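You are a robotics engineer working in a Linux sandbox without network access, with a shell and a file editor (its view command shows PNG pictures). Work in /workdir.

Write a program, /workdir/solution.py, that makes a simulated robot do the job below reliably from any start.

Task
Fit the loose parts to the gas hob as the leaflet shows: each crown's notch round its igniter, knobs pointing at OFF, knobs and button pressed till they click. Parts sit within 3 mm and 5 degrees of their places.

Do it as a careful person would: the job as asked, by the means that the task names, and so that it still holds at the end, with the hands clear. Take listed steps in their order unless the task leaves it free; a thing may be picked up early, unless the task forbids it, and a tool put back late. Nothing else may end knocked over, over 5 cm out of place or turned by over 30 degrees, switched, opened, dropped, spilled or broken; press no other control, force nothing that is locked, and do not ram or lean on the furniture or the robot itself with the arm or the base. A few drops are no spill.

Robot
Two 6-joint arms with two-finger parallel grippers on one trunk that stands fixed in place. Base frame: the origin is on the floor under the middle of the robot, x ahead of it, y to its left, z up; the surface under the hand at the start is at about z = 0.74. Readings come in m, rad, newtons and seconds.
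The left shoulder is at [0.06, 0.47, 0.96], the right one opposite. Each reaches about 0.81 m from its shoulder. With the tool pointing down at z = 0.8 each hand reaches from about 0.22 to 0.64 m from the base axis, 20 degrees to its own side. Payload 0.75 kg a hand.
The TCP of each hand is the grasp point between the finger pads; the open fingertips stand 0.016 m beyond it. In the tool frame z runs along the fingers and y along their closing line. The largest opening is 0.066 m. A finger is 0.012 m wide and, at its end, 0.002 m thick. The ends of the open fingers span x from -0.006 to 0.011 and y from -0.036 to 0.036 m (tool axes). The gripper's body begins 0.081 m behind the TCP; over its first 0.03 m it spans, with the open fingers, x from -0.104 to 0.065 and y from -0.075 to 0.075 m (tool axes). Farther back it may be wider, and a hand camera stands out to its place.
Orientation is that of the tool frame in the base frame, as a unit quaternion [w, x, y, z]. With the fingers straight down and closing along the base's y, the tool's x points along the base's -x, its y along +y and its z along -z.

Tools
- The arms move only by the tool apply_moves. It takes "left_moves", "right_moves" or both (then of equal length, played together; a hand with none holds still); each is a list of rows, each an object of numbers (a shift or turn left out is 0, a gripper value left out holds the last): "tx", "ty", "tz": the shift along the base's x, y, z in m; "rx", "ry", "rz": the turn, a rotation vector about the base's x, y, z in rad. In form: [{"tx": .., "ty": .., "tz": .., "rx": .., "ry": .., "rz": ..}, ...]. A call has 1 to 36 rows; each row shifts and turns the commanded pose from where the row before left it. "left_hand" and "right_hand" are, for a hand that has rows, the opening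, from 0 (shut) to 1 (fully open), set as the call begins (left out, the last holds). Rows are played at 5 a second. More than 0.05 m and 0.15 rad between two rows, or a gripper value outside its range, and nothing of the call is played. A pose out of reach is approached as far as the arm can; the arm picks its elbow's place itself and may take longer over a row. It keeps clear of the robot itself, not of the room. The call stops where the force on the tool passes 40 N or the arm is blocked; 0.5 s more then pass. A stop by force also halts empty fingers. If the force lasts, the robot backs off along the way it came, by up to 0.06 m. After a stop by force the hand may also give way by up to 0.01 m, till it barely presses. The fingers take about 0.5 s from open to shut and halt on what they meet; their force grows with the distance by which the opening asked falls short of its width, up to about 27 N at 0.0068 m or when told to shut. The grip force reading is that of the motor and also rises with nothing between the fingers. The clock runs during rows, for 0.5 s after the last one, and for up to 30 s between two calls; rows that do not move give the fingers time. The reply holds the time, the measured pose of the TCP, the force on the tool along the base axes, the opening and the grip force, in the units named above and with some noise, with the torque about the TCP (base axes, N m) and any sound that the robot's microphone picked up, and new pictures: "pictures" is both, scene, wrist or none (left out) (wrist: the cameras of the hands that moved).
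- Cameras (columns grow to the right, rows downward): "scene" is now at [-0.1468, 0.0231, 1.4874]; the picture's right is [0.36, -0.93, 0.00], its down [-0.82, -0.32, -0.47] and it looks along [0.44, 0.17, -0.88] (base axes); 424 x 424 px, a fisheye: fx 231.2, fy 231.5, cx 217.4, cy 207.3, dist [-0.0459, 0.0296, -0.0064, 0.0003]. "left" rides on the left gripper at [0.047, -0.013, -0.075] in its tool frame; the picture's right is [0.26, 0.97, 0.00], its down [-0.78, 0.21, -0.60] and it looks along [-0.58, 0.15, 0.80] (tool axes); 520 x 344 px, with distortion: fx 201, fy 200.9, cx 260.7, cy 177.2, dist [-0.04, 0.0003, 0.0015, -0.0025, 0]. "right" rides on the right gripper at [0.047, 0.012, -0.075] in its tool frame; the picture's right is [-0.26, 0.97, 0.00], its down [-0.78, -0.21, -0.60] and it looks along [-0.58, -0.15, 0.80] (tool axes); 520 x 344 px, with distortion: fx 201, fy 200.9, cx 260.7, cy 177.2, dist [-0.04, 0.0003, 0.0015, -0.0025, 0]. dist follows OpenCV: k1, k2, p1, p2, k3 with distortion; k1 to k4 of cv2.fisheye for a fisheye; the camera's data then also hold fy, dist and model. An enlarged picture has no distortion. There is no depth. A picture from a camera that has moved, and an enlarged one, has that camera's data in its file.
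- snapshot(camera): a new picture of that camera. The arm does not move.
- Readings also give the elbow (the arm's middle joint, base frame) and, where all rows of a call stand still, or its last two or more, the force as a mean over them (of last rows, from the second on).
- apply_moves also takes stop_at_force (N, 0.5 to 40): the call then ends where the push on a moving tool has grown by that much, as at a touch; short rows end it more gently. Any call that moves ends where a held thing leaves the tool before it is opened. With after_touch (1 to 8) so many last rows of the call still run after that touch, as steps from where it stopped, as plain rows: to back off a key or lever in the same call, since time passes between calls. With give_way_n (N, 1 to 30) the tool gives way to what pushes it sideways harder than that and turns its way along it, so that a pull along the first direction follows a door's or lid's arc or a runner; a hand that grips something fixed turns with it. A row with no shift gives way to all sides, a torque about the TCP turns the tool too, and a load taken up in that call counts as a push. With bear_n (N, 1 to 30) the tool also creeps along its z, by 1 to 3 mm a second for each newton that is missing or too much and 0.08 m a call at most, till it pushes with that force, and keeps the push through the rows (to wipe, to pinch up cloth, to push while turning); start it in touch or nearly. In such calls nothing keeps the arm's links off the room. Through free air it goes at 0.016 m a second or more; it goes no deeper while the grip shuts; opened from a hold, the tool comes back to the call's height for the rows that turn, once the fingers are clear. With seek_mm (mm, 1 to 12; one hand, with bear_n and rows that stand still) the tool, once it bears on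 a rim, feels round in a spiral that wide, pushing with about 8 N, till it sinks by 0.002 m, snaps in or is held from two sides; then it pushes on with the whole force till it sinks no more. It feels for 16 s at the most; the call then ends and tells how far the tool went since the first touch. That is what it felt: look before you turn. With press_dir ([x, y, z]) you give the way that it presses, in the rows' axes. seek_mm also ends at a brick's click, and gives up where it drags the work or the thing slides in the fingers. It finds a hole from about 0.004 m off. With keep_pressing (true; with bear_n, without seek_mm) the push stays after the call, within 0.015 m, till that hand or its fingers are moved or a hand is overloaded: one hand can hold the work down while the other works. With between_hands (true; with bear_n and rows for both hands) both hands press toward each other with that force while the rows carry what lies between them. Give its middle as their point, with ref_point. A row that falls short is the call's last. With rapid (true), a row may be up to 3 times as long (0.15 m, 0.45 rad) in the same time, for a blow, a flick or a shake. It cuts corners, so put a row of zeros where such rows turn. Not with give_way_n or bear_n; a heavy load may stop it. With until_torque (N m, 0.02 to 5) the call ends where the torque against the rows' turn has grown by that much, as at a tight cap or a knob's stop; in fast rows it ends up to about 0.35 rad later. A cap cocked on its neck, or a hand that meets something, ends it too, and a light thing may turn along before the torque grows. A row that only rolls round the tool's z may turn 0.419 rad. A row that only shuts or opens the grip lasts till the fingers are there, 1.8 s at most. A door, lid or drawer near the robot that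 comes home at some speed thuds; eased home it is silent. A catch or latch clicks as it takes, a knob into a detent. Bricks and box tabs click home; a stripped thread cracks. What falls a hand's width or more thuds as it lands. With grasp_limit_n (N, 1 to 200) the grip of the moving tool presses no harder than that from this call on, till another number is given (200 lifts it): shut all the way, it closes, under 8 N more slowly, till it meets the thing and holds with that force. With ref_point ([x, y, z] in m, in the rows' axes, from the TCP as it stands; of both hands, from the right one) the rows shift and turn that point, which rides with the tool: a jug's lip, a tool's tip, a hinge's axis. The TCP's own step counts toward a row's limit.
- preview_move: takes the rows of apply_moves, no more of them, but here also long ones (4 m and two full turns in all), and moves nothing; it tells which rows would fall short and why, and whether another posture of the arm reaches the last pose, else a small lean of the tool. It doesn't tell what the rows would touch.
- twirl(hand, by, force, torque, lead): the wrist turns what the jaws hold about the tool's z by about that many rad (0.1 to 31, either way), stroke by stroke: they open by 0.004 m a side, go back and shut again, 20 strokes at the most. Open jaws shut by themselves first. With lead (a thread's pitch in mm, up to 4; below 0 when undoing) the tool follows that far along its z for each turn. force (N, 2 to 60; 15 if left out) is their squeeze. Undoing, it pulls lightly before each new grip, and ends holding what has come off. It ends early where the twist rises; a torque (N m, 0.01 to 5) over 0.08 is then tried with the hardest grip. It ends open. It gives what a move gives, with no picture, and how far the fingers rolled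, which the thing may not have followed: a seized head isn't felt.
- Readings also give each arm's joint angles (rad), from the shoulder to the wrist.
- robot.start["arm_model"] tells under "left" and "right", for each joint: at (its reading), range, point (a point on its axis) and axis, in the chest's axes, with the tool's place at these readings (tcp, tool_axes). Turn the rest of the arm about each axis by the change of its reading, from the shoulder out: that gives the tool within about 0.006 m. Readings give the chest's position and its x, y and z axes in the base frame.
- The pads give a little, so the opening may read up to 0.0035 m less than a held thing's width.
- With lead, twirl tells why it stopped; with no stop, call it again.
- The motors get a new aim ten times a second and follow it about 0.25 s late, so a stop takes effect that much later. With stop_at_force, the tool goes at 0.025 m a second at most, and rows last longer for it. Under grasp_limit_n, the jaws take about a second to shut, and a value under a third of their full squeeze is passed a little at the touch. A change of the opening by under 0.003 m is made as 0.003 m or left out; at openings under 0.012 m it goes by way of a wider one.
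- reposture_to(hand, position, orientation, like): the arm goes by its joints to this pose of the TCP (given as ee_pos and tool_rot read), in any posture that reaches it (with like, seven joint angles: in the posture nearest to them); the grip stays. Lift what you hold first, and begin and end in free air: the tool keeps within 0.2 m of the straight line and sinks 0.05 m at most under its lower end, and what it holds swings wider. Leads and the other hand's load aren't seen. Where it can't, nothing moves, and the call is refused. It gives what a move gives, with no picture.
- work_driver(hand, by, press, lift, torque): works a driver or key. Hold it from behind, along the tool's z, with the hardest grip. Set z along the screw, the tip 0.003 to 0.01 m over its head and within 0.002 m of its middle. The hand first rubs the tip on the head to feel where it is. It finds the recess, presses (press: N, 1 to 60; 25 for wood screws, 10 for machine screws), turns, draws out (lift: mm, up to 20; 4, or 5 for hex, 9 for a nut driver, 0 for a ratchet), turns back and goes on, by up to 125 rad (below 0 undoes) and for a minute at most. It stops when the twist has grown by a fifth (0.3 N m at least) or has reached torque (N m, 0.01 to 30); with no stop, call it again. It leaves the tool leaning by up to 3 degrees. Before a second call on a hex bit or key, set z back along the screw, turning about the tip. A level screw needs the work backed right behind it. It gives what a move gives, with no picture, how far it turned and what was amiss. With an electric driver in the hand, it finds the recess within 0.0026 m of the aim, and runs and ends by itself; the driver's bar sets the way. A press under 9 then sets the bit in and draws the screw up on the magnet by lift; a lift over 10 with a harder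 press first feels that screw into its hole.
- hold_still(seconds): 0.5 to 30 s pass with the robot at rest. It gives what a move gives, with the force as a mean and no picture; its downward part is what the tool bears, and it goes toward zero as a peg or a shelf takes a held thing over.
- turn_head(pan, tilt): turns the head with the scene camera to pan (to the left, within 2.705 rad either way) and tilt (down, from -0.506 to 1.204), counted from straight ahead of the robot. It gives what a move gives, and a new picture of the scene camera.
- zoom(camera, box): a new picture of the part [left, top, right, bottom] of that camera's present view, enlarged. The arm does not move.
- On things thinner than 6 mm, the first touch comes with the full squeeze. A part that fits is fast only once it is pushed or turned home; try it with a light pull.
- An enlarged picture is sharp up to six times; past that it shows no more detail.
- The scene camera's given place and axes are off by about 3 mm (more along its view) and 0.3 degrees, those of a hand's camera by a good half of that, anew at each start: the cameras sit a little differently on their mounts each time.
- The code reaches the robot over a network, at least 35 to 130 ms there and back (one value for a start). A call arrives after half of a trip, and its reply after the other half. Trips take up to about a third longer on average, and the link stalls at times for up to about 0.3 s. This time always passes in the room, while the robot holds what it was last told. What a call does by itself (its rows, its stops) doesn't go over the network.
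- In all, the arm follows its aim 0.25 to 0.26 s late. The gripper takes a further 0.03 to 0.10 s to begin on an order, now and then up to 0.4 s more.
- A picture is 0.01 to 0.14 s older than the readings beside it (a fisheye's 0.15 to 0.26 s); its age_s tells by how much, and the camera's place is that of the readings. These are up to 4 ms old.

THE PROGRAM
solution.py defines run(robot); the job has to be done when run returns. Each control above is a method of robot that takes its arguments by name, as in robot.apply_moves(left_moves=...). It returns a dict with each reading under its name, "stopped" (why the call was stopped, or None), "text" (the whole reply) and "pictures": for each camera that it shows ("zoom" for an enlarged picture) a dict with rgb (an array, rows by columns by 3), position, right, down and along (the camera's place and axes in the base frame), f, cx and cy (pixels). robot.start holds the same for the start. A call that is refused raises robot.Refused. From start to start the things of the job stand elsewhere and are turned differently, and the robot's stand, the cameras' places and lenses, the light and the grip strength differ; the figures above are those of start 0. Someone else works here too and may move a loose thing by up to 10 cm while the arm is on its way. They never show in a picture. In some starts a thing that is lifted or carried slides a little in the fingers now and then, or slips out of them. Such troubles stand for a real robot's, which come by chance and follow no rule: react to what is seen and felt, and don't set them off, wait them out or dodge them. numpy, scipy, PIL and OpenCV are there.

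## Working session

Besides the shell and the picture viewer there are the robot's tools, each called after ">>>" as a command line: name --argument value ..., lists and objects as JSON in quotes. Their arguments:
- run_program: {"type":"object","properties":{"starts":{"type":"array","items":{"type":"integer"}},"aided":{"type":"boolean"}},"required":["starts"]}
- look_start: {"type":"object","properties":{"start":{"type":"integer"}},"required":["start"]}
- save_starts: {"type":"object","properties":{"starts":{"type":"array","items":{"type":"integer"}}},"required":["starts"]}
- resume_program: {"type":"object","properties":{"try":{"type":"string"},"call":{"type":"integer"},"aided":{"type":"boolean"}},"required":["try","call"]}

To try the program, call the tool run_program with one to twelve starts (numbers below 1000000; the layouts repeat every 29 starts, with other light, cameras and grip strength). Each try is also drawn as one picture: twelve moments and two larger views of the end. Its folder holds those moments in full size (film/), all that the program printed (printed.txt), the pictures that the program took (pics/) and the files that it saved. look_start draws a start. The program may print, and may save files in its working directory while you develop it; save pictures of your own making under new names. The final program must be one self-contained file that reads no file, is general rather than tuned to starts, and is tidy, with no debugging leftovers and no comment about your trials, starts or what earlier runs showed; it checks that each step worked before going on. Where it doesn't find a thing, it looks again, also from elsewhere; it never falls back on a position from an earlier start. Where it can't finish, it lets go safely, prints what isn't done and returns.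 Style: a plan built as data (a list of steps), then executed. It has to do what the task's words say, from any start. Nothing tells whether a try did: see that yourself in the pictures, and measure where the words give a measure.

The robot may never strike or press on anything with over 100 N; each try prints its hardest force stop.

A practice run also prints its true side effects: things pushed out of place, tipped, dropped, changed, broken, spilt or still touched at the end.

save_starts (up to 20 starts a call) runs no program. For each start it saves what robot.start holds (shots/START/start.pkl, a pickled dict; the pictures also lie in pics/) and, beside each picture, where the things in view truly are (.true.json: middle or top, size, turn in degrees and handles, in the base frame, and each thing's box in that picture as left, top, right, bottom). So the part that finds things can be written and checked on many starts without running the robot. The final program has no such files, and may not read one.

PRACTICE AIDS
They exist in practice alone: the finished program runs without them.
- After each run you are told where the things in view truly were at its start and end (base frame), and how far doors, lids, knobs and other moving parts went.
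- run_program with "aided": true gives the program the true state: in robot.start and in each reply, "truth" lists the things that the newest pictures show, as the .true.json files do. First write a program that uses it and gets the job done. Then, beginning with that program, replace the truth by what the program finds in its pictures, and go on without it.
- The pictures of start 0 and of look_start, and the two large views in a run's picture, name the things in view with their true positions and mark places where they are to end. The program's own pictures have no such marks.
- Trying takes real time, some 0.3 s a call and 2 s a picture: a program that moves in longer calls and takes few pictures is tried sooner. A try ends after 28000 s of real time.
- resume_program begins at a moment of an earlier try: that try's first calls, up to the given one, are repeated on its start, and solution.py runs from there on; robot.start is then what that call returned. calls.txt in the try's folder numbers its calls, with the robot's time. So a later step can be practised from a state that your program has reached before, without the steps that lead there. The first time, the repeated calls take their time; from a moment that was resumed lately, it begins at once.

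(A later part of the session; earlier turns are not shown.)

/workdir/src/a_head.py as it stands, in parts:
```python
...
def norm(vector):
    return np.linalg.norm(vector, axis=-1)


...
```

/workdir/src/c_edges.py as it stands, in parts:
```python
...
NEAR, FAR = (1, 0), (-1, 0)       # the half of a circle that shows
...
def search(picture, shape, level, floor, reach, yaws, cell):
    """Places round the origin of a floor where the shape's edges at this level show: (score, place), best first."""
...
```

View /workdir/runs/057_start189/film.png

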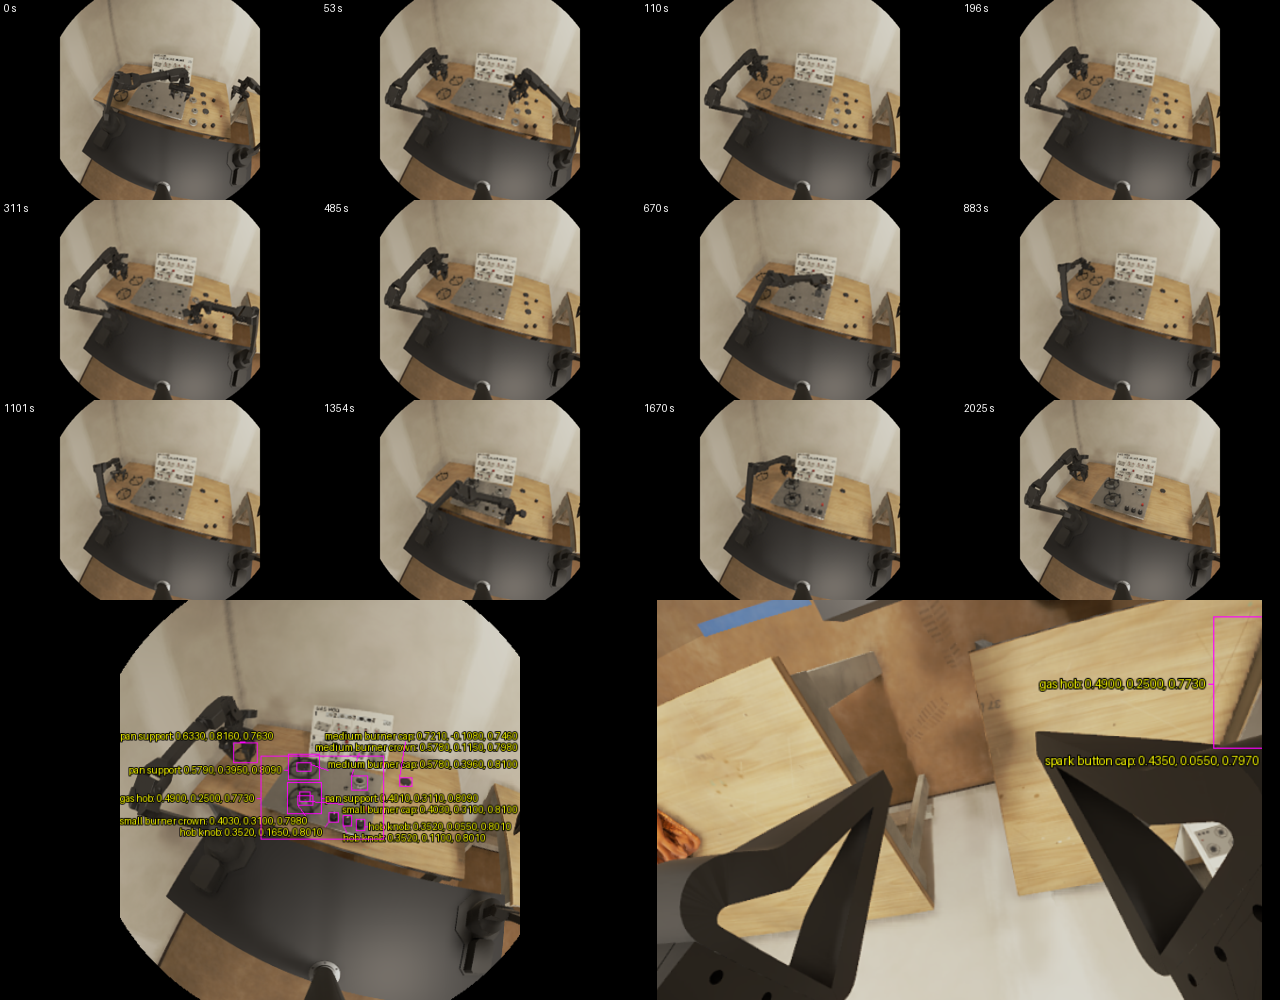

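```bash
cd /workdir; cat src/d_gripper.py src/e_arm.py; sed -n 1,260p src/g_parts.py
```

```text
# ---------------------------------------------------------------- gripper

WIDEST = 0.066
DOWN = np.diag([-1.0, 1.0, -1.0])
PAD = mm(3.5, 0, 8)       # the point between the finger pads that is put on a part's hold
TIP = mm(3.8, 0, 15.4)    # the middle of the shut fingers' end
TILTS = np.array([-30, -20, -10, 0, 8, 16, 24, 32, 40, 47]) * DEG
# Corners of one finger in the tool frame, with y counted from its tip's inner face.
TIP_FRONT = np.array([8.6, -0.1, 15.4]) * MM
TIP_BACK = np.array([-1.0, -0.1, 15.4]) * MM
TIP_OUTER = np.array([8.6, 2.3, 15.4]) * MM
SPINE = np.array([14.5, 15.0, -14.0]) * MM
HEEL = np.array([-18.6, 4.7, -34.0]) * MM
FINGER_BLOCKS = [
    np.array([TIP_FRONT, TIP_BACK, TIP_OUTER, [-0.001, 0.0023, 0.0154], [0.021, 0.005, -0.044],
              [0.021, 0.028, -0.044], [-0.027, 0.0055, -0.054], [-0.027, 0.028, -0.054]]),
    np.array([[x, y, z] for x, z in [(20, -37), (28, -42), (31, -50), (28, -58), (-27, -54), (-27, -62)]
              for y in (5.5, 29)]) * MM,
    np.array([[x, y, z] for x in (-22, 22) for y in (3, 31) for z in (-56, -74)]) * MM,
]


def tool_rotation(yaw, tilt=0.0):
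    """Fingers down, leaning by tilt toward the direction yaw and closing across it."""
    return about_z(yaw) @ about_y(-tilt) @ DOWN


def on_finger(points, side, opening):
    return (np.asarray(points) + [0, opening / 2, 0]) * [1, side, 1]


def finger_shape(opening):
    shape = Shape()
    for side in (1, -1):
        front, back, outer, spine, heel = on_finger(
            [TIP_FRONT, TIP_BACK, TIP_OUTER, SPINE, HEEL], side, opening)
        shape.line(0.9 * front + 0.1 * back, 0.1 * front + 0.9 * back, [0, -side, 1], DARK, step=MM)
        shape.line(0.95 * outer + 0.05 * spine, spine, [1, 0, 1], DARK, step=1.5 * MM)
        shape.line(0.97 * back + 0.03 * heel, heel, [0, -side, 0], DARK, step=2 * MM)
    return shape


def finger_blocks(opening):
    return [on_finger(block, side, opening) for side in (1, -1) for block in FINGER_BLOCKS]


def hand_points(opening):
    """Points that outline the hand in the tool frame, and the grade of clearance that each needs."""
    finger = []
    for z in (15.4, 11, 6, 0, -7, -15, -24, -34, -45, -57, -68):
        back = 15.4 - z
        across = (-32, 32) if z < -40 else (-2 - 0.37 * back, 9 + 0.22 * back)
        finger.append(box(across, (0, min(2.3 + 0.43 * back, 30)), (z, z), 4)[::4])
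    fingers = [on_finger(np.vstack(finger), side, opening) for side in (1, -1)]
    body = [box((-22, 22), (-75, 0), (-70, -95), 4), box((-22, 22), (0, 75), (-70, -95), 4),
            box((35, 66), (-25, 25), (-69, -91), 4), box((-115, -40), (-24, 24), (-88, -135), 4),
            box((-38, 38), (-38, 38), (-95, -230), 4)]
    points = np.vstack(fingers + body)
    return points, np.digitize(-points[:, 2], mm(5, 40))


# ------------------------------------------------------------- kinematics

TURNING = [0, 1, 3, 4, 5, 6]


class Kinematics:
    """A six-joint arm with a spherical wrist, from the robot's own description."""

    def __init__(self, model, chest):
        self.limits = np.array(model["range"])[TURNING]
        self.axes = unit(np.array(model["axis"], float)[TURNING])
        self.points = np.array(model["point"])[TURNING] + chest
        self.tool = pose(np.array(model["tcp"]) + chest,
                         Rotation.from_matrix(np.array(model["tool_axes"]).T).as_matrix())
        self.tool, self.axes, self.points = self._chain(-np.array(model["at"])[TURNING])
        self.signs = np.sign(self.axes.sum(axis=1))
        self.shoulder = self.points[1]
        self.upper = (self.points[2] - self.shoulder)[[0, 2]]
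        self.forearm = self.points[4, 2] - self.points[2, 2]
        self.hand = self.tool[2, 3] - self.points[4, 2]

    def _chain(self, joints):
        frame, axes, points = np.eye(4), [], []
        for axis, point, rotation in zip(self.axes, self.points, turn(self.axes * joints[:, None])):
            axes.append(frame[:3, :3] @ axis)
            points.append(carry(frame, point))
            frame = frame @ pose(point - rotation @ point, rotation)
        return frame @ self.tool, np.array(axes), np.array(points)

    def forward(self, joints):
        """The tool's pose and its Jacobian."""
        tool, axes, points = self._chain(joints)
        return tool, np.c_[np.cross(axes, tool[:3, 3] - points), axes].T

    def solve(self, tools):
        """Elbow-up joints for tool poses, and how much reach is left (below 0: too far)."""
        rotations = tools[..., :3, :3] @ self.tool[:3, :3].T
        wrist = tools[..., :3, 3] - self.hand * rotations[..., 2] - self.shoulder
        waist = np.arctan2(wrist[..., 1], wrist[..., 0])
        upper, span = norm(self.upper), norm(wrist)
        cosine = (span ** 2 - upper ** 2 - self.forearm ** 2) / (2 * upper * self.forearm)
        bend = np.arccos(np.clip(cosine, -1, 1))
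        slope = (np.arctan2(norm(wrist[..., :2]), wrist[..., 2])
                 - np.arctan2(self.forearm * np.sin(bend), upper + self.forearm * np.cos(bend)))
        offset = np.arctan2(*self.upper)
        forearm = Rotation.from_euler("ZY", np.stack([waist, slope + bend], axis=-1)).as_matrix()
        m = np.swapaxes(forearm, -1, -2) @ rotations
        joints = np.stack([waist, slope - offset, bend + offset,
                           np.arctan2(m[..., 1, 2], m[..., 0, 2]),
                           np.arccos(np.clip(m[..., 2, 2], -1, 1)),
                           np.arctan2(m[..., 2, 1], -m[..., 2, 0])], axis=-1)
        return joints * self.signs, upper + self.forearm - span


# -------------------------------------------------------------- the parts
# A part's frame lies in the middle of its foot; x points to its notch, its pointer or one of its bars.

# How well a picture has to match a part that is expected there, and one that lies in an unlikely way.
TRACKED, CERTAIN = 0.42, 0.62


class Kind:
    """What is known of a kind of part. Lengths are given in mm."""

    period = 0.0          # the turn after which it looks the same; 0 for a round part
    pitch = 2 * np.pi     # the turn after which it looks the same but for its mark
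    clear_mark = 0.4      # how clearly its mark has to show to be trusted
    clearer_mark = 0.0    # how much more clearly, if that goes against a known turn
    least_mark = 1.0      # and how much of it
    clicks = False
    may_lean = True       # whether it can come to rest aslant
    stretch = np.inf      # how far the shoulder may lean out and still lift it with ease
    headings = [0.0]      # the turns in which it is searched for
    tipping = np.ptp(TILTS)   # how far it is tipped back when it has fallen over
    headroom = 0.0        # and how high its middle has to be for that at the least

    def __init__(self, name, radius, height, level, width, hold):
        self.name = name
        self.proper, self.toppled = self, []      # the same part as it should stand, and as it shouldn't
        self.radius, self.height, self.level, self.width, self.hold = mm(radius, height, level, width, hold)
        self.approach, self.release = np.minimum(self.width + mm(20, 12), WIDEST)
        # The outline is the same all round. The mark tells the turn; gaps are edges that the mark leaves out.
        self.outline, self.mark, self.gaps, self.trim = Shape(), Shape(), Shape(), Shape()
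        self.underside = Shape()
        self.plan = self.outline
        self.blocks = [drum(radius, 0, height)]
        self.posts = [np.r_[0, 0, self.radius, self.height]]

    @cached_property
    def shape(self):
        shape = Shape()
        for edges in (self.outline, self.mark, self.trim):
            shape.include(edges, np.eye(4))
        return shape

    @cached_property
    def grasps(self):
        """Tool poses in the part's frame, by their turn about the part and by their tilt."""
        tools = [pose(hold - rotation @ PAD, rotation) for hold, rotation in self.holds()]
        return np.array([[pose(rotation=about_z(yaw)) @ tool for tool in tools] for yaw in self.turns()])

    def holds(self):
        return [(self.hold * UP, tool_rotation(0, tilt)) for tilt in TILTS]

    def turns(self):
        return np.arange(24) * 15 * DEG

    def drag_holds(self, place, way):
        """Points by which it can be dragged this way, and their costs: as far to its near side as the pads hold."""
        middle, reach = carry(place, self.hold * UP), 7 * MM + 0.12 * self.width
        return [(middle + share * reach * way, 3 * share) for share in np.linspace(0, 1, 7)]

    def span(self, grasp):
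        """Its width between the fingers."""
        return self.width

    def colour(self, picture, place, radius, percentile=50):
        """The colour on a circle at the height of the part's top."""
        pixels = picture.pixels(carry(place, drum(radius / MM, self.height / MM, self.height / MM)))
        seen = picture.sample(pixels[None])[0][picture.shows(pixels)]
        return np.percentile(seen, percentile, axis=0) if len(seen) else np.full(3, np.nan)

    def stands_out(self, picture, place):
        """The colour of the part's top less that of what lies round it."""
        return self.colour(picture, place, 0.6 * self.radius) - self.colour(picture, place, 1.2 * self.radius + 4 * MM)

    def shows_bore(self, picture, place):
        """Whether the middle of its top is darker than even the shaded side of the ring round it."""
        return (self.colour(picture, place, MM) - self.colour(picture, place, 6.5 * MM, 25))[0] < -0.2

    def fit(self, picture, expected, covariance, keep=0, turn_known=False):
        """The part's fit, and whether it bears out the turn; if it doesn't, the part keeps the expected one."""
        fit = fit_shape([picture], self.shape if turn_known else self.outline, expected, covariance, keep)
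        if not self.period:
            return fit, True
        change = heading(inverse(expected) @ fit.place)
        fit.place = turned(fit.place, wrap(change, self.pitch) - change)
        place, mark = self.turn_by_mark(picture, fit.place, turn_known)
        if mark < self.clear_mark:
            return fit, False
        expected = turned(expected, heading(inverse(expected) @ place))
        fits = [refine([picture], self.shape, turned(place, angle), expected, covariance, (5, 3, 2, 1.5))
                for angle in np.array([0, -2.5, 2.5, -5, 5]) * DEG]
        return max(fits, key=lambda fit: fit.count), True

    def turn_by_mark(self, picture, place, turn_known):
        """The part at this place in the camera's frame, turned to where its mark shows best; and how clearly."""
        eye = inverse(place)[:3, 3]
        marks = np.vstack([self.mark.rows, self.gaps.rows])
        weights = np.r_[self.mark.rows[:, 13], -self.gaps.rows[:, 13]]
        yaws = np.arange(-self.period / 2, self.period / 2, 1.5 * DEG)
        turns = turn(yaws[:, None] * UP).transpose(0, 2, 1)
        points, outward, facing = (marks[:, k:k + 3] @ turns for k in (0, 6, 9))
        inner, outer = (picture.pixels(carry(place, points + step * outward)) for step in mm(-1.3, 1.3))
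        seen = (picture.shows(inner) & picture.shows(outer) & (np.sum(facing * (eye - points), axis=-1) >= 0)
                & ~self.outline.hides(points.reshape(-1, 3), eye, 1.0 * MM).reshape(points.shape[:2]))
        clear = np.tanh(contrast(picture.sample(outer) - picture.sample(inner), marks[:, 12]) / 0.2)
        marking = 1.0 * (weights > 0)
        scores = (clear * seen) @ weights / np.maximum(seen @ marking, self.least_mark * marking.sum())
        scores -= self.clearer_mark * turn_known * (np.abs(yaws) > 9 * DEG)
        best = np.argmax(ndimage.uniform_filter1d(scores, 3, mode="wrap"))
        return turned(place, yaws[best]), scores[best]

    def is_there(self, picture, fit):
        """Whether a fit shows such a part where one is expected."""
        return fit.matched > TRACKED

    def looks_right(self, picture, fit, marked):
        """Whether a fit at a place where nothing was known shows such a part."""
        return fit.matched > 0.5 and marked


class Disc(Kind):
    """A flat part over a spigot."""

    sunk = 0.0            # how far below an upturned one a right one stands that shows the same rim

    def is_there(self, picture, fit):
        return fit.matched > TRACKED and not self.toppled[0].shows_spigot(picture, fit.place @ pose(self.sunk * UP))


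class Crown(Disc):
    period, pitch = 2 * np.pi, 15 * DEG
    clear_mark, clearer_mark = 0.45, 0.2
    tipping = 117 * DEG
    NOTCH = 11.1 * DEG

    def __init__(self, size, body):
        super().__init__(f"{size} crown", body + 7.5, 23, 22.5, 2 * body, 21.5)
        for radius, z, weight, facing in [(body - 1, 23, 1, (0, 0)), (body - 0.3, 22.4, 0.5, (1, 0.3)),
                                          (body - 11.1, 23, 1, (0, 0)), (body - 12.3, 21.7, 0.5, (-1, 0.3)),
                                          (body + 7.5, 9.1, 1, (0, 0)), (body + 7.5, 7.1, 0.3, (1, -0.3))]:
            self.outline.circle(mm(0, 0, z), radius * MM, ANY, weight, facing, step=2 * MM)
        self.outline.ring(mm(0, 0, 7), *mm(15, body - 0.5, body - 12.5))
        self.gaps.circle(mm(0, 0, 9.1), self.radius, ANY, 0.3, arc=(-0.7 * self.NOTCH, 0.7 * self.NOTCH))
        port, wall = Shape(), (1, 0, -0.3)
        for side, z in ((1, 21.9), (-1, 17.1)):
            axes = about_z(side * self.NOTCH)
            inner, outer = axes @ mm(body + 1, 0, 11.5), axes @ mm(body + 6.5, 0, 9.4)
            self.mark.line(inner, outer, -side * axes[:, 1], step=0.7 * MM)
            port.line(mm(body, 0.9 * side, 17.6), mm(body, 0.9 * side, 21.4), [0, side, 0], DARK, 0.5, wall)
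            port.line(mm(body, -0.6, z), mm(body, 0.6, z), side * UP, DARK, 0.2, wall)
        for angle in np.arange(24) * self.pitch:
            self.trim.include(port, pose(rotation=about_z(angle)))
        self.blocks = [drum(body + 7.5, 7, 9), drum(body, 7, 23), drum(body - 9, 0, 7)]
        self.posts = [mm(0, 0, body + 7.5, 10), mm(0, 0, body, 23)]
        for radius, z, facing in [(body - 9, 0, (0, 0)), (body - 12.3, 0, (0, 0)), (body - 9, 7, NEAR),
                                  (body + 7.5, 7, (0, 0)), (body + 7.5, 9, NEAR)]:
            self.underside.circle(mm(0, 0, z), radius * MM, facing=facing, step=2 * MM)
        self.toppled = [Upturned(self, body - 9, 23, 2 * (body - 9), 26)]

    def is_there(self, picture, fit):
        """An upturned crown shows no ports, so it can't match very well."""
        return fit.matched > 0.78 or super().is_there(picture, fit)

    def looks_right(self, picture, fit, marked):
        return fit.matched > 0.55


class Cap(Disc):
    sunk = 4 * MM
    tipping, headroom = 110 * DEG, 38 * MM

    def __init__(self, size, radius):
        super().__init__(f"{size} cap", radius, 12, 10, 2 * radius, 10.5)
        self.outline.circle(mm(0, 0, 12), self.radius - 3 * MM, ANY, 0.6, step=2 * MM)
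        self.outline.circle(mm(0, 0, 10), self.radius, facing=(1, 1.2), step=2 * MM)
        self.outline.circle(mm(0, 0, 6), self.radius, ANY, 0.5, NEAR, step=2 * MM)
        self.blocks = [drum(radius, 6, 12), drum(radius - 15, 0, 6)]
        for size, z, facing in [(radius - 15, 0, (0, 0)), (radius - 15, 6, NEAR),
                                (radius, 6, (0, 0)), (radius, 10, NEAR)]:
            self.underside.circle(mm(0, 0, z), size * MM, facing=facing, step=2 * MM)
        self.toppled = [Upturned(self, radius - 15, 6, 2 * radius, 10)]

    def looks_right(self, picture, fit, marked):
        brighter, warmer, _ = self.stands_out(picture, fit.place)
        return fit.matched > 0.5 and (brighter < -0.3 or (brighter < 0 and warmer < -0.1))


class Support(Kind):
    period = np.pi / 2
    least_mark = 0.25
    stretch = 1.06

    def __init__(self):
        super().__init__("pan support", 74.5, 46, 13, 6, 43.5)
        for radius, shade, top, bottom in ((71.5, DARK, FAR, NEAR), (65.7, LIGHT, NEAR, FAR)):
            self.outline.circle(mm(0, 0, 16.1), radius * MM, shade, facing=top)
            self.outline.circle(mm(0, 0, 9.4), radius * MM, shade, facing=bottom)
        bar = Shape()
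        for start, end, outward in [((24, 2.7), (68, 2.7), (0, 1, 0)), ((24, -2.7), (68, -2.7), (0, -1, 0)),
                                    ((22, -1.5), (22, 1.5), (-1, 0, 0))]:
            bar.line(mm(*start, 45.5), mm(*end, 45.5), outward, DARK, facing=-np.array(outward), step=2 * MM)
            bar.line(mm(*start, 37.3), mm(*end, 37.3), outward, DARK, facing=outward, step=2 * MM)
        self.blocks, self.posts = [], []
        for angle in self.turns():
            place = pose(rotation=about_z(angle))
            self.mark.include(bar, place)
            self.blocks.append(carry(place, box((22, 74), (-3, 3), (37, 46))))
            self.blocks.append(carry(place, box((63, 74), (-4, 4), (0, 46))))
            self.posts += [np.r_[about_z(angle)[:2, 0] * r, mm(4, 46)] for r in mm(*range(25, 75, 5))]
        for angle in np.arange(16) * np.pi / 8:
            self.blocks.append(box((64.5, 71.5), (-14, 14), (9, 16)) @ about_z(angle).T)
        self.posts += [np.r_[about_z(angle)[:2, 0] * 68.5 * MM, mm(4, 16)] for angle in np.arange(72) * 5 * DEG]

    def holds(self):
        return [([along, 0, self.hold], tool_rotation(yaw, tilt))
                for along in mm(30, 54) for yaw in (0, np.pi) for tilt in TILTS]

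    def turns(self):
        return np.arange(4) * np.pi / 2

    def drag_holds(self, place, way):
        """The outer end of the bar that points about this way; the pinch swings it into line."""
        skew = wrap(np.arctan2(way[1], way[0]) - heading(place), self.period)
        end = carry(place, self.hold * UP) + 65 * MM * about_z(-skew) @ way
        return [(end, 3 * abs(skew))] if abs(skew) < 32 * DEG else []


class PushFit(Kind):
    """A small part with a bore in its foot. Its profile gives radius and height of foot, seam, shoulder and top."""

    clicks, may_lean = True, False

    def __init__(self, name, profile):
        (radius, _), *_, (_, level), (_, height) = profile
        super().__init__(name, radius, height, level, 2 * radius, 12)
        self.profile = profile
        self.blocks = [np.vstack([drum(radius, z, z) for radius, z in profile])]
        foot, seam, shoulder, _ = profile
        for (radius, z), facing in [(foot, NEAR), (foot, (0, -1)), (seam, NEAR), (shoulder, NEAR), (shoulder, (0, 1))]:
            self.underside.circle(mm(0, 0, z), radius * MM, ANY, 0.5, facing, step=MM)
        self.underside.circle(mm(0, 0, 1.5), 3 * MM, DARK, facing=(0, -1))
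        on_side = OnSide(self)
        self.toppled = [OnHead(self, on_side), on_side]

    def is_there(self, picture, fit):
        return fit.matched > TRACKED and not self.shows_bore(picture, fit.place)


class Knob(PushFit):
    period = 2 * np.pi
    clear_mark = 0.7

    def __init__(self):
        super().__init__("knob", [(18, 0), (18, 12.6), (16.5, 22.9), (15, 24)])
        for (radius, z), weight, facing in zip(self.profile, (0.7, 0.4, 1, 0.7), (NEAR, (1, 0.15), (1, 1), (0, 0))):
            self.outline.circle(mm(0, 0, z), radius * MM, ANY, weight, facing, step=1.5 * MM)
        for side in (1, -1):
            self.mark.line(mm(4.5, side * 1.63, 24.5), mm(13.5, side * 1.63, 24.5), [0, side, 0], LIGHT, step=0.7 * MM)
        self.mark.line(mm(2.9, -1, 24.5), mm(2.9, 1, 24.5), [-1, 0, 0], LIGHT)

    @staticmethod
    def has_colour(difference):
```

```bash
cd /workdir; cat src/h_arm.py; cat dev/lib.py; cat dev/t71.py
```

```text
# ------------------------------------------------------------------- arms

ROW_KEYS = ("tx", "ty", "tz", "rx", "ry", "rz")
# What the readings may miss: each joint's zero, the arm's place, and a rest that changes with posture.
LASTING_ERRORS = np.r_[np.array([1.2, 0.5, 0.7, 3.5, 3.0, 3.5]) * DEG, mm(10, 10, 10)]
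PASSING_ERRORS = np.r_[mm(0.7, 0.7, 0.7), np.full(3, 0.3 * DEG)]
READING_GRAIN = 0.4 * MM
MOUNT_DOUBT = spread(2.5 * MM, 0.25 * DEG, rise=5 * MM)           # a camera's place is least sure along its view
ELBOW_STEP = 0.1          # in rad a row: the shoulder can't keep up with a faster elbow, and the hand dips
STIFFNESS = np.array([43.0, 265.0, 227.0, 10.0, 37.0, 10.0])      # of the joints, in N m per rad
PUSH_GAIN = np.array([0.6, 1.0, 1.0, 0.4, 0.4, 0.4])              # the share of a torque's error that one push mends


class Link:
    """The robot, with its newest readings and the sounds that have not been attended to."""

    def __init__(self, robot):
        self.robot = robot
        self.readings = robot.start
        self.sounds = []

    def call(self, name, **arguments):
        try:
            reply = getattr(self.robot, name)(**arguments)
        except self.robot.Refused as refusal:
            raise Trouble(f"{name} was refused: {refusal}") from refusal
        if "left_ee_pos" in reply:
            self.readings = reply
        self.sounds += re.findall("snap|pop", str(reply.get("heard")))
        return reply

    def picture(self, camera, box=None):
        if box is None:
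            return Picture(self.call("snapshot", camera=camera)["pictures"][camera])
        return Picture(self.call("zoom", camera=camera, box=box)["pictures"]["zoom"])


class Arm:
    """An arm that is moved by true poses; its camera teaches it the errors of its readings."""

    def __init__(self, link, name):
        self.link, self.name = link, name
        start = link.robot.start
        self.kinematics = Kinematics(start["arm_model"][name], np.array(start["chest position"]))
        self.home = pose([0.27, self.kinematics.shoulder[1], 1.08], DOWN)
        self.errors = np.zeros(15)
        self.covariance = np.diag(np.square(np.r_[LASTING_ERRORS, PASSING_ERRORS]))
        self.slack = np.zeros(6)
        self.seen_from = self.reading
        self.lens = Picture(start["pictures"][name])
        self.told_mount = inverse(self.reading) @ self.lens.camera
        self.mount, self.mount_matched = self.told_mount, 0.5
        self.fit_mount(self.lens)

    @property
    def reading(self):
        w, x, y, z = self.link.readings[f"{self.name}_tool_rot"]
        return pose(self.link.readings[f"{self.name}_ee_pos"], Rotation.from_quat([x, y, z, w]).as_matrix())

    @property
    def joints(self):
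        return self.kinematics.solve(self.reading)[0]

    @property
    def opening(self):
        return self.link.readings[f"{self.name}_grip_width"]

    @property
    def wrench(self):
        return np.r_[self.link.readings[f"{self.name}_ft_force"], self.link.readings[f"{self.name}_ft_torque"]]

    @property
    def tool(self):
        return self._true(self.reading, self.errors)[0]

    def _true(self, reading, errors):
        """The true pose that goes with a reading, and how it depends on the errors."""
        tool, jacobian = self.kinematics.forward(self.kinematics.solve(reading)[0] + errors[:6])
        return nudged(shifted(tool, errors[6:9]), errors[9:]), np.c_[jacobian, np.eye(6)[:, :3], np.eye(6)]

    def joints_for(self, tools):
        """The joint readings at these true poses, and the reach that is left there."""
        tools = np.array(tools)
        tools[..., :3, 3] -= self.errors[6:9] + self.errors[9:12]
        tools[..., :3, :3] = turn(-self.errors[12:]) @ tools[..., :3, :3]
        joints, reach = self.kinematics.solve(tools)
        return joints - self.errors[:6], reach

    def inward(self, tools):
        """The level direction from these poses toward the shoulder."""
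        return unit((self.kinematics.shoulder - tools[..., :3, 3]) * [1, 1, 0])

    # Seeing

    def fit_mount(self, picture):
        """Finds where the camera sits on the hand by how the fingers show in its picture."""
        for farther in mm(0, -6, 6):
            expected = shifted(inverse(self.told_mount), [0, 0, farther])
            fit = fit_shape([picture], finger_shape(self.opening), expected, MOUNT_DOUBT, keep=12)
            if fit.matched > self.mount_matched:
                self.mount, self.mount_matched = inverse(fit.place), fit.matched

    def look(self, points=None):
        """A picture, enlarged on the points if there are any, whose camera stands where it is believed to be."""
        self.lens.camera = self.tool @ self.mount
        picture = self.link.picture(self.name, None if points is None else self.lens.frame(points, 6))
        picture.reading = picture.camera @ inverse(self.told_mount)
        moved = gap(self.seen_from, picture.reading)
        kept = np.r_[np.ones(9), np.full(6, np.exp(-0.02 - norm(moved[:3]) / 0.2 - norm(moved[3:])))]
        self.errors *= kept
        self.covariance *= np.outer(kept, kept)
        self.covariance[9:, 9:] += np.diag((1 - kept[9:] ** 2) * PASSING_ERRORS ** 2)
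        self.covariance[9:12, 9:12] += np.eye(3) * READING_GRAIN ** 2 * (norm(moved[:3]) > 0.2 * MM)
        self.seen_from = picture.reading
        picture.camera = self._true(picture.reading, self.errors)[0] @ self.mount
        picture.cover(finger_blocks(self.opening), inverse(self.mount))
        return picture

    def _view(self, reading, errors, place):
        """A place of the room in the camera's frame, and how that depends on the errors."""
        tool, jacobian = self._true(reading, errors)
        camera = tool @ self.mount
        axes = both_axes(camera[:3, :3].T)
        return inverse(camera) @ place, -axes @ lever(place[:3, 3] - tool[:3, 3]) @ jacobian, axes

    def expect(self, picture, place, doubt):
        """Where a thing should stand in the camera's frame, and the covariance of that."""
        expected, jacobian, axes = self._view(picture.reading, self.errors, place)
        return expected, jacobian @ self.covariance @ jacobian.T + axes @ doubt @ axes.T

    def learn(self, pictures, place, doubt, fit):
        """Corrects the errors by a fit that began from expect(); gives the thing's place in the room."""
        reading, errors = pictures[0].reading, self.errors
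        for _ in range(3):
            expected, jacobian, axes = self._view(reading, errors, place)
            total = jacobian @ self.covariance @ jacobian.T + axes @ doubt @ axes.T
            gain = self.covariance @ jacobian.T @ np.linalg.inv(total)
            errors = self.errors + gain @ (gap(expected, fit.place) + jacobian @ (errors - self.errors))
        self.errors = errors
        self.covariance = self.covariance - gain @ (total - fit.covariance) @ gain.T
        camera = self._true(reading, errors)[0] @ self.mount
        for picture in pictures:
            picture.camera = camera
        return camera @ fit.place

    # Moving

    def _play(self, path, rest=0, opening=None, **options):
        """Plays a path of poses as read, which begins at the present one."""
        rows, elbows = [], self.kinematics.solve(np.array(path))[0][:, 2]
        for start, end, bend in zip(path, path[1:], np.abs(np.diff(elbows))):
            twist = gap(start, end)
            count = int(max(norm(twist[:3]) / 0.04, norm(twist[3:]) / 0.14, bend / ELBOW_STEP)) + 1
            rows += [dict(zip(ROW_KEYS, map(float, twist / count)))] * count
        rows += [{"tx": 0.0}] * rest
        if opening is not None:
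            options[f"{self.name}_hand"] = float(np.clip(opening / WIDEST, 0, 1))
        for first in range(0, len(rows), 36):
            reply = self.link.call("apply_moves", **{f"{self.name}_moves": rows[first:first + 36]}, **options)
            if reply["stopped"]:
                self.slack = np.zeros(6)
                if "left the tool" in reply["stopped"]:
                    raise Trouble("the part slipped out of the fingers")
                break
        return reply

    def _band(self):
        """How far each joint's command can change before friction lets the joint follow."""
        wrist = carry(self.reading, [0, 0, -self.kinematics.hand]) - self.kinematics.shoulder
        return np.array([0.003, 0.026 * norm(wrist[:2]), 0.004, 0.001, 0.001, 0.001])

    def follow(self, tools, pressing=False, **options):
        """Moves through these true poses, taking up the slack of the joints' friction.

        A pressing move adds to the push that the last one has left; any other begins by easing it.
        """
        before, band = self.joints, self._band()
        goals = self.joints_for(tools)[0]
        slack, last, aims = self.slack if pressing else np.clip(self.slack, -band, band), before, [before + self.slack]
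        for k, goal in enumerate(goals):
            way = np.sign(goal - last)
            slack = np.where(np.abs(goal - last) > 0.0015, way * np.maximum(way * slack, band), slack)
            aims += [last + slack] * (k == 0) + [goal + slack]
            last = goal
        reply = self._play([self.kinematics.forward(aim)[0] for aim in aims], **options)
        moved = self.joints - before
        self.slack = slack + last - self.joints
        if not pressing:
            self.slack = np.where((np.abs(moved) > 0.0025) & (len(goals) == 1),
                                  np.sign(moved) * band, np.clip(self.slack, -band, band))
        if reply["stopped"]:
            self.slack = np.zeros(6)
        return reply

    def line(self, tool, step=0.03, **options):
        """Moves straight to a true pose."""
        start = self.tool
        twist = gap(start, tool)
        count = int(max(norm(twist[:3]) / step, norm(twist[3:]) / 0.12)) + 1
        return self.follow([nudged(start, twist * (k + 1) / count) for k in range(count)], **options)

    def settle(self, tool, aside=0.7 * MM, upright=1.5 * MM, tries=6):
        """Repeats a move till the hand is there; tells whether it is."""
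        for attempt in range(tries + 1):
            miss = gap(self.tool, tool)
            if norm(miss[:2]) < aside and abs(miss[2]) < upright and norm(miss[3:]) < 10 * aside:
                return True
            if attempt < tries:
                self.line(tool)
        return False

    def steer(self, point, target, **options):
        """Brings a point of the tool to a near target: up or down by the arm, aside by the wrist, which sticks less."""
        tool = self.tool
        wrist = carry(tool, [0, 0, -self.kinematics.hand])
        swing = turn(np.cross(UP, target - carry(tool, point)) / (carry(tool, point) - wrist)[2])
        tool = pose(wrist - swing @ wrist, swing) @ tool
        return self.line(shifted(tool, target - carry(tool, point)), step=6 * MM, **options)

    def trim(self, point, target, aside, tries=4):
        """Steers a point of the tool till it is right above the target, rising again if it has sunk below that."""
        for _ in range(tries):
            present = carry(self.tool, point)
            if norm((target - present)[:2]) < aside:
                return
            self.steer(point, np.r_[target[:2], max(present[2], target[2])])

    def lower(self, point, target):
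        """Takes a point of the tool down to a target by short steps, till it sticks; gives the height that is left."""
        left, stalls = carry(self.tool, point)[2] - target[2], 0
        for _ in range(12):
            before = left
            self.steer(point, target + max(before - 3.5 * MM, -1.5 * MM) * UP, pressing=True)
            left = carry(self.tool, point)[2] - target[2]
            stalls = stalls + 1 + (self.wrench[2] > 7) if before - left < 0.8 * MM else 0
            if left < 1.2 * MM or stalls >= 2 or self.wrench[2] > 18:
                break
        return left

    def _lead(self, point, force):
        """How far the joints' commands lie beyond them while a point of the tool presses down with this force."""
        tool, jacobian = self.kinematics.forward(self.joints + self.errors[:6])
        wound = -force * (lever(tool[:3, :3] @ point) @ jacobian)[2] / STIFFNESS
        return wound + np.sign(wound) * np.minimum(self._band(), 3 * np.abs(wound))

    def feel_for_hole(self, point):
        self._play([self.reading], rest=3, bear_n=3, seek_mm=3, press_dir=[0, 0, -1])
        self.slack = self._lead(point, 3)

    def push(self, point, force):
        """Presses a point of the tool straight down with about this force; the next move eases it again."""
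        before, wound = self.joints, self._lead(point, force)
        felt = -self.wrench @ self.kinematics.forward(before)[1] / STIFFNESS
        aims = before + self.slack + np.linspace(0, PUSH_GAIN * (wound - felt), 5)
        reply = self._play([self.kinematics.forward(aim)[0] for aim in aims], rest=3)
        self.slack = np.zeros(6) if reply["stopped"] else aims[-1] - self.joints
        return reply

    def arc(self, goal, bow):
        """True poses from here to the goal, with the wrist swinging round the shoulder, drawn in on the way by bow."""
        ends = []
        for tool in (self.tool, goal):
            wrist = carry(tool, [0, 0, -self.kinematics.hand]) - self.kinematics.shoulder
            waist, yaw = np.arctan2(wrist[1], wrist[0]), heading(tool[:3, :3] @ DOWN)
            swing = turn_of(about_z(-yaw) @ tool[:3, :3] @ DOWN)
            ends.append(np.r_[norm(wrist[:2]), waist, tool[2, 3], wrap(yaw - waist), swing])
        change = ends[1] - ends[0]
        travel = norm(change[:3] * [1, max(ends[0][0], ends[1][0]), 1]) + 0.2 * norm(change[4:])
        count = int(max(travel / 0.032, (abs(change[1] + change[3]) + norm(change[4:])) / 0.12)) + 1
        tools = []
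        for share in np.linspace(0, 1, count + 1):
            radius, waist, height, yaw, *swing = ends[0] + share * change
            rotation = about_z(waist + yaw) @ turn(swing) @ DOWN
            position = (self.kinematics.shoulder + about_z(waist)[:, 0] * (radius - bow * np.sin(np.pi * share))
                        + rotation[:, 2] * self.kinematics.hand)
            tools.append(pose([*position[:2], height], rotation))
        return np.array(tools)

    def untangle(self):
        """Takes a wrist that has turned over on the way back to its usual posture, high over the table."""
        if np.abs(np.array(self.link.readings[f"{self.name}_joint angles"])[TURNING] - self.joints).max() > 1:
            self._play([self.reading, shifted(self.reading, mm(0, 0, 100))])
            try:
                self.link.call("reposture_to", hand=self.name, position=self.home[:3, 3].tolist(),
                               orientation=[0, 0, 1, 0], like=[0, -0.5, 0, 2, 0, 1.65, 0])
            except Trouble:
                self.follow(self.arc(self.home, 0))
            self.slack = np.zeros(6)

    def grip(self, opening):
        return self._play([self.reading], rest=3, opening=opening)


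import pickle,glob,sys,time,os
for f in sorted(glob.glob('/workdir/src/[a-z]_*.py')): exec(compile(open(f).read(),f,'exec'))
np.set_printoptions(precision=4,suppress=True,linewidth=170)
def load(f): return pickle.load(open(f,'rb'))
def quat(q): return Rotation.from_quat([q[1],q[2],q[3],q[0]]).as_matrix()
def readpose(r,h): return pose(r[h+'_ee_pos'],quat(r[h+'_tool_rot']))
def draw(pic,items,scale=2,text=None):
    im=cv2.resize(np.ascontiguousarray(pic.rgb[:,:,::-1]),None,fx=scale,fy=scale,interpolation=cv2.INTER_CUBIC)
    im=(255*(im/255.)**0.7).astype(np.uint8)
    m=cv2.resize(pic.hidden.astype(np.uint8),None,fx=scale,fy=scale,interpolation=cv2.INTER_NEAREST)
    cv2.drawContours(im,cv2.findContours(m,cv2.RETR_LIST,cv2.CHAIN_APPROX_NONE)[0],-1,(255,0,255),1)
    for shape,place,col in items:
        rows=visible_edges(pic,shape,place)
        for u in pic.pixels(carry(place,rows[:,:3])):
            cv2.circle(im,tuple(np.rint(((u+.5)*scale-.5)*16).astype(int)),12,col,-1,cv2.LINE_AA,4)
    if text: cv2.putText(im,text,(3,14),0,.5,(0,255,255),1)
    return im
def grid(L,cols,f='/workdir/view/a.png'):
    h=max(i.shape[0] for i in L); w=max(i.shape[1] for i in L)
    L=[np.pad(i,((0,h-i.shape[0]),(0,w-i.shape[1]),(0,0))) for i in L]
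    while len(L)%cols: L.append(L[0]*0)
    cv2.imwrite(f,np.vstack([np.hstack(L[i:i+cols]) for i in range(0,len(L),cols)]))
_mounts={}
def mount_of(run,h):
    if (run,h) not in _mounts:
        s=int(run.rstrip('/').split('start')[-1]); d=load(f'/workdir/shots/{s}/start.pkl'); P=Picture(d['pictures'][h]); e=inverse(P.camera)@readpose(d,h)
        _mounts[run,h]=inverse(fit_shape([P],finger_shape(.066),e,spread(1.5*MM,.15*DEG)).place)
    return _mounts[run,h]
def handpic(run,n,h):
    p=load(f'/workdir/runs/{run}/{n}.pkl'); P=Picture(p); P.read=p['read']; P.tool=readpose(P.read,h); P.mount=mount_of(run,h)
    P.cover(finger_blocks(P.read[h+'_grip_width']),inverse(P.mount)); return P
def plot(series,w=330,h=230,title='',lines=True):
    im=np.full((h,w,3),255,np.uint8); A=np.vstack([np.c_[x,y] for x,y in series]); lo,hi=A.min(0),A.max(0); hi=np.maximum(hi,lo+1e-9)
    f=lambda p:(int(30+(p[0]-lo[0])/(hi[0]-lo[0])*(w-40)),int(h-18-(p[1]-lo[1])/(hi[1]-lo[1])*(h-36)))
    cv2.line(im,f((lo[0],0)),f((hi[0],0)),(200,200,200)); cv2.line(im,f((0,lo[1])),f((0,hi[1])),(200,200,200))
    for (x,y),c in zip(series,[(200,0,0),(0,0,220),(0,150,0),(150,0,150),(0,150,150),(0,0,0)]*5):
        P=[f(p) for p in zip(x,y)]
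        for p in P: cv2.circle(im,p,2,c,-1)
        if lines:
            for a,b in zip(P,P[1:]): cv2.line(im,a,b,c)
    cv2.putText(im,'%s x[%.3g,%.3g] y[%.3g,%.3g]'%(title,lo[0],hi[0],lo[1],hi[1]),(2,12),0,.4,(0,0,0)); return im
def kept(f):
    D,k=load(f); L=[]
    for d in D:
        p=Picture.__new__(Picture); p.__dict__.update(d); L.append(p)
    return L,k
def mmdeg(g): return (g*[1e3,1e3,1e3,57.3,57.3,57.3]).round(1)
exec(open('/workdir/dev/lib.py').read())
import types,json
rows=[]
for n in range(29):
    s=load('shots/%d/start.pkl'%n); T={}
    for f in glob.glob('shots/%d/pics/*.true.json'%n):
        for t in json.load(open(f))['things']: T[t['name'],tuple(t['centre'])]=t
    T=list(T.values()); h=[t for t in T if t['name']=='gas hob'][0]
    m=Mover(types.SimpleNamespace(start=s,Refused=Exception))
    hob=pose([*h['centre'][:2],0.7855]); m.room=Room(hob,hob@pose(mm(238.9,0,-45.5)))
    m.room.parts=[Part(SUPPORT,pose([*t['centre'][:2],TABLE],about_z((t['yaw']+45)*DEG)),turn_known=True) for t in T if t['name']=='pan support']
    for p in m.room.parts:
        u=choose_grasp(m.arms,m.room,p,[p.place],SUPPORT.approach)
        if u.cost>2.2:
            d=choose_drag(m.arms,m.room,p)
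            rows.append((round(u.cost,1),n,p.place[:2,3].round(3),u.arm.joints_for(p.place@u.grasp)[0].round(2)[1:3],'drag %.1f'%d.cost,d.arm.joints_for(p.place@d.grasp)[0].round(2)[1:3]))
for r in sorted(rows,key=lambda r:-r[0]): print(*r)
s=load('shots/11/start.pkl'); m=Mover(types.SimpleNamespace(start=s,Refused=Exception)); K=m.arms[0].kinematics
hob=pose([0.44,0.4,0.7855]); m.room=Room(hob,hob@pose(mm(238.9,30.6,-45.5))); az=36*DEG
for off in (0,15,30,45):
    o=[]
    for r in (0.70,0.72,0.74,0.76,0.78,0.79,0.80):
        p=Part(SUPPORT,pose(K.shoulder*[1,1,0]+r*about_z(az)[:,0]+TABLE*UP,about_z(az+off*DEG)),turn_known=True); m.room.parts=[p]
        u=choose_grasp(m.arms,m.room,p,[p.place],SUPPORT.approach); d=choose_drag(m.arms,m.room,p)
        o.append('%.2f: %.1f/%.1f q%.2f'%(r,u.cost,d.cost,d.arm.joints_for(p.place@d.grasp)[0][1]))
    print(off,' | '.join(o))
```

```bash
cd /workdir; cat > dev/t80.py <<'EOF'
import glob,re,numpy as np
rows=[]; runs=0
for f in sorted(glob.glob('runs/0[345]*_start*/log.txt')):
    L=open(f).read().split('\n')
    if not any('FINISHED' in l for l in L) or any(' FAR ' in l for l in L): continue
    h=[l for l in L if ' HOB ' in l]
    if not h: continue
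    hob=np.array(re.search(r'HOB \[([^\]]*)\]',h[0]).group(1).split(),float)
    runs+=1
    first=[(m.group(1),np.array(m.group(2).split(),float)[:2]) for l in L for m in [re.search(r' part (.*?) \[([^\]]*)\]',l)] if m]
    for i,l in enumerate(L):
        m=re.search(r"TROUBLE the (.*) (isn't where it was|lies otherwise)",l)
        if not m: continue
        name=m.group(1)
        prev=[x for x in L[max(0,i-25):i] if ('MEASURE '+name) in x or ('LEG' in x and name in x)]
        if not prev: continue
        if m.group(2).startswith('lies'):
            a=[x for x in prev if 'LEG' in x][-1]; p0=np.array(re.search(r'from \[([^\]]*)\]',a).group(1).split(),float)[:2]
            p1=np.array(re.search(r'at \[([^\]]*)\]',prev[-1]).group(1).split(),float)[:2]
        else:
            x=prev[-1]
            if 'MEASURE' not in x: continue
            p0=np.array(re.search(r'at \[([^\]]*)\]',x).group(1).split(),float)[:2]
            nx=[y for y in L[i:i+400] if 'ADOPT' in y and "('" in y]
            if not nx: continue
            p1=np.array(re.search(r"'\[([^\]]*)\]'",nx[0]).group(1).split(),float)[:2]
        if min(np.linalg.norm(p-p0) for n,p in first)>12: continue
        w=lambda p: hob[:2]+p/1e3
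        sh=np.array([0.06,0.47 if p0[1]>0 else -0.47])
        d=p1-p0
        rows.append((f.split('/')[1],name,w(p0).round(3),d.round(0),round(np.linalg.norm(d)),round(np.linalg.norm(w(p0)-sh),3),round(np.linalg.norm(w(p1)-sh),3)))
print(runs,len(rows))
for r in rows: print(*r)
EOF
python3 dev/t80.py
```

```text
95 37
033_start58 pan support [0.458 0.834] [  9. -41.] 42 0.539 0.519
035_start74 medium cap [ 0.543 -0.157] [-60.  62.] 87 0.576 0.565
035_start77 medium crown [ 0.322 -0.025] [-56.  34.] 66 0.517 0.522
035_start78 small crown [ 0.47  -0.041] [-60.  16.] 62 0.593 0.566
035_start81 medium crown [ 0.317 -0.16 ] [11. 74.] 74 0.403 0.468
035_start84 pan support [0.535 0.706] [  31. -110.] 114 0.53 0.521
036_start86 medium crown [ 0.277 -0.041] [17. 70.] 72 0.481 0.551
036_start87 small crown [ 0.452 -0.011] [ 6. 19.] 20 0.604 0.622
036_start92 medium crown [0.314 0.089] [-2. 31.] 31 0.614 0.641
036_start92 pan support [0.351 0.756] [ -7. -15.] 17 0.408 0.392
036_start93 knob [0.566 0.014] [-10.  76.] 77 0.7 0.748
036_start97 pan support [0.687 0.585] [-2. -2.] 3 0.637 0.634
037_start101 medium crown [ 0.586 -0.028] [46. 71.] 85 0.687 0.768
037_start103 pan support [0.326 0.691] [-6. -2.] 7 0.346 0.34
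037_start105 medium crown [0.625 0.083] [-67.  15.] 69 0.79 0.755
037_start105 medium cap [ 0.509 -0.19 ] [-71.  40.] 81 0.529 0.496
037_start107 medium crown [ 0.362 -0.069] [215. 468.] 515 0.502 1.011
037_start107 small crown [ 0.461 -0.037] [-87.  27.] 91 0.59 0.557
039_start112 knob [ 0.315 -0.053] [ 52. -60.] 79 0.488 0.471
039_start114 medium crown [0.287 0.002] [ 22. -20.] 30 0.524 0.517
039_start115 small crown [ 0.43  -0.014] [-56.  51.] 76 0.587 0.596
039_start117 medium crown [ 0.526 -0.086] [ -0. -18.] 18 0.603 0.592
039_start118 medium crown [0.31  0.051] [218. 491.] 538 0.578 1.115
039_start118 small crown [0.408 0.029] [-11.  98.] 99 0.608 0.686
039_start118 pan support [0.346 0.769] [-4. -3.] 5 0.413 0.408
039_start119 medium crown [0.589 0.102] [-76. -34.] 83 0.779 0.704
039_start120 small crown [ 0.558 -0.156] [-30. -61.] 68 0.589 0.532
039_start121 medium crown [0.317 0.085] [-36.  40.] 54 0.611 0.635
044_start127 medium crown [0.314 0.034] [18. 60.] 63 0.565 0.626
044_start128 medium crown [0.29  0.068] [63.  9.] 64 0.585 0.621
044_start129 medium cap [ 0.451 -0.311] [ 53. -13.] 55 0.422 0.468
044_start132 small crown [ 0.505 -0.051] [53. -0.] 53 0.611 0.65
046_start132 medium cap [ 0.411 -0.079] [ 38. -50.] 63 0.525 0.517
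047_start122 medium cap [ 0.406 -0.053] [56.  7.] 56 0.542 0.585
047_start152 pan support [0.646 0.627] [ 66. -25.] 71 0.606 0.665
055_start185 medium crown [0.616 0.104] [-26.  35.] 43 0.799 0.808
055_start243 medium crown [0.305 0.036] [-16.  26.] 31 0.562 0.579
```

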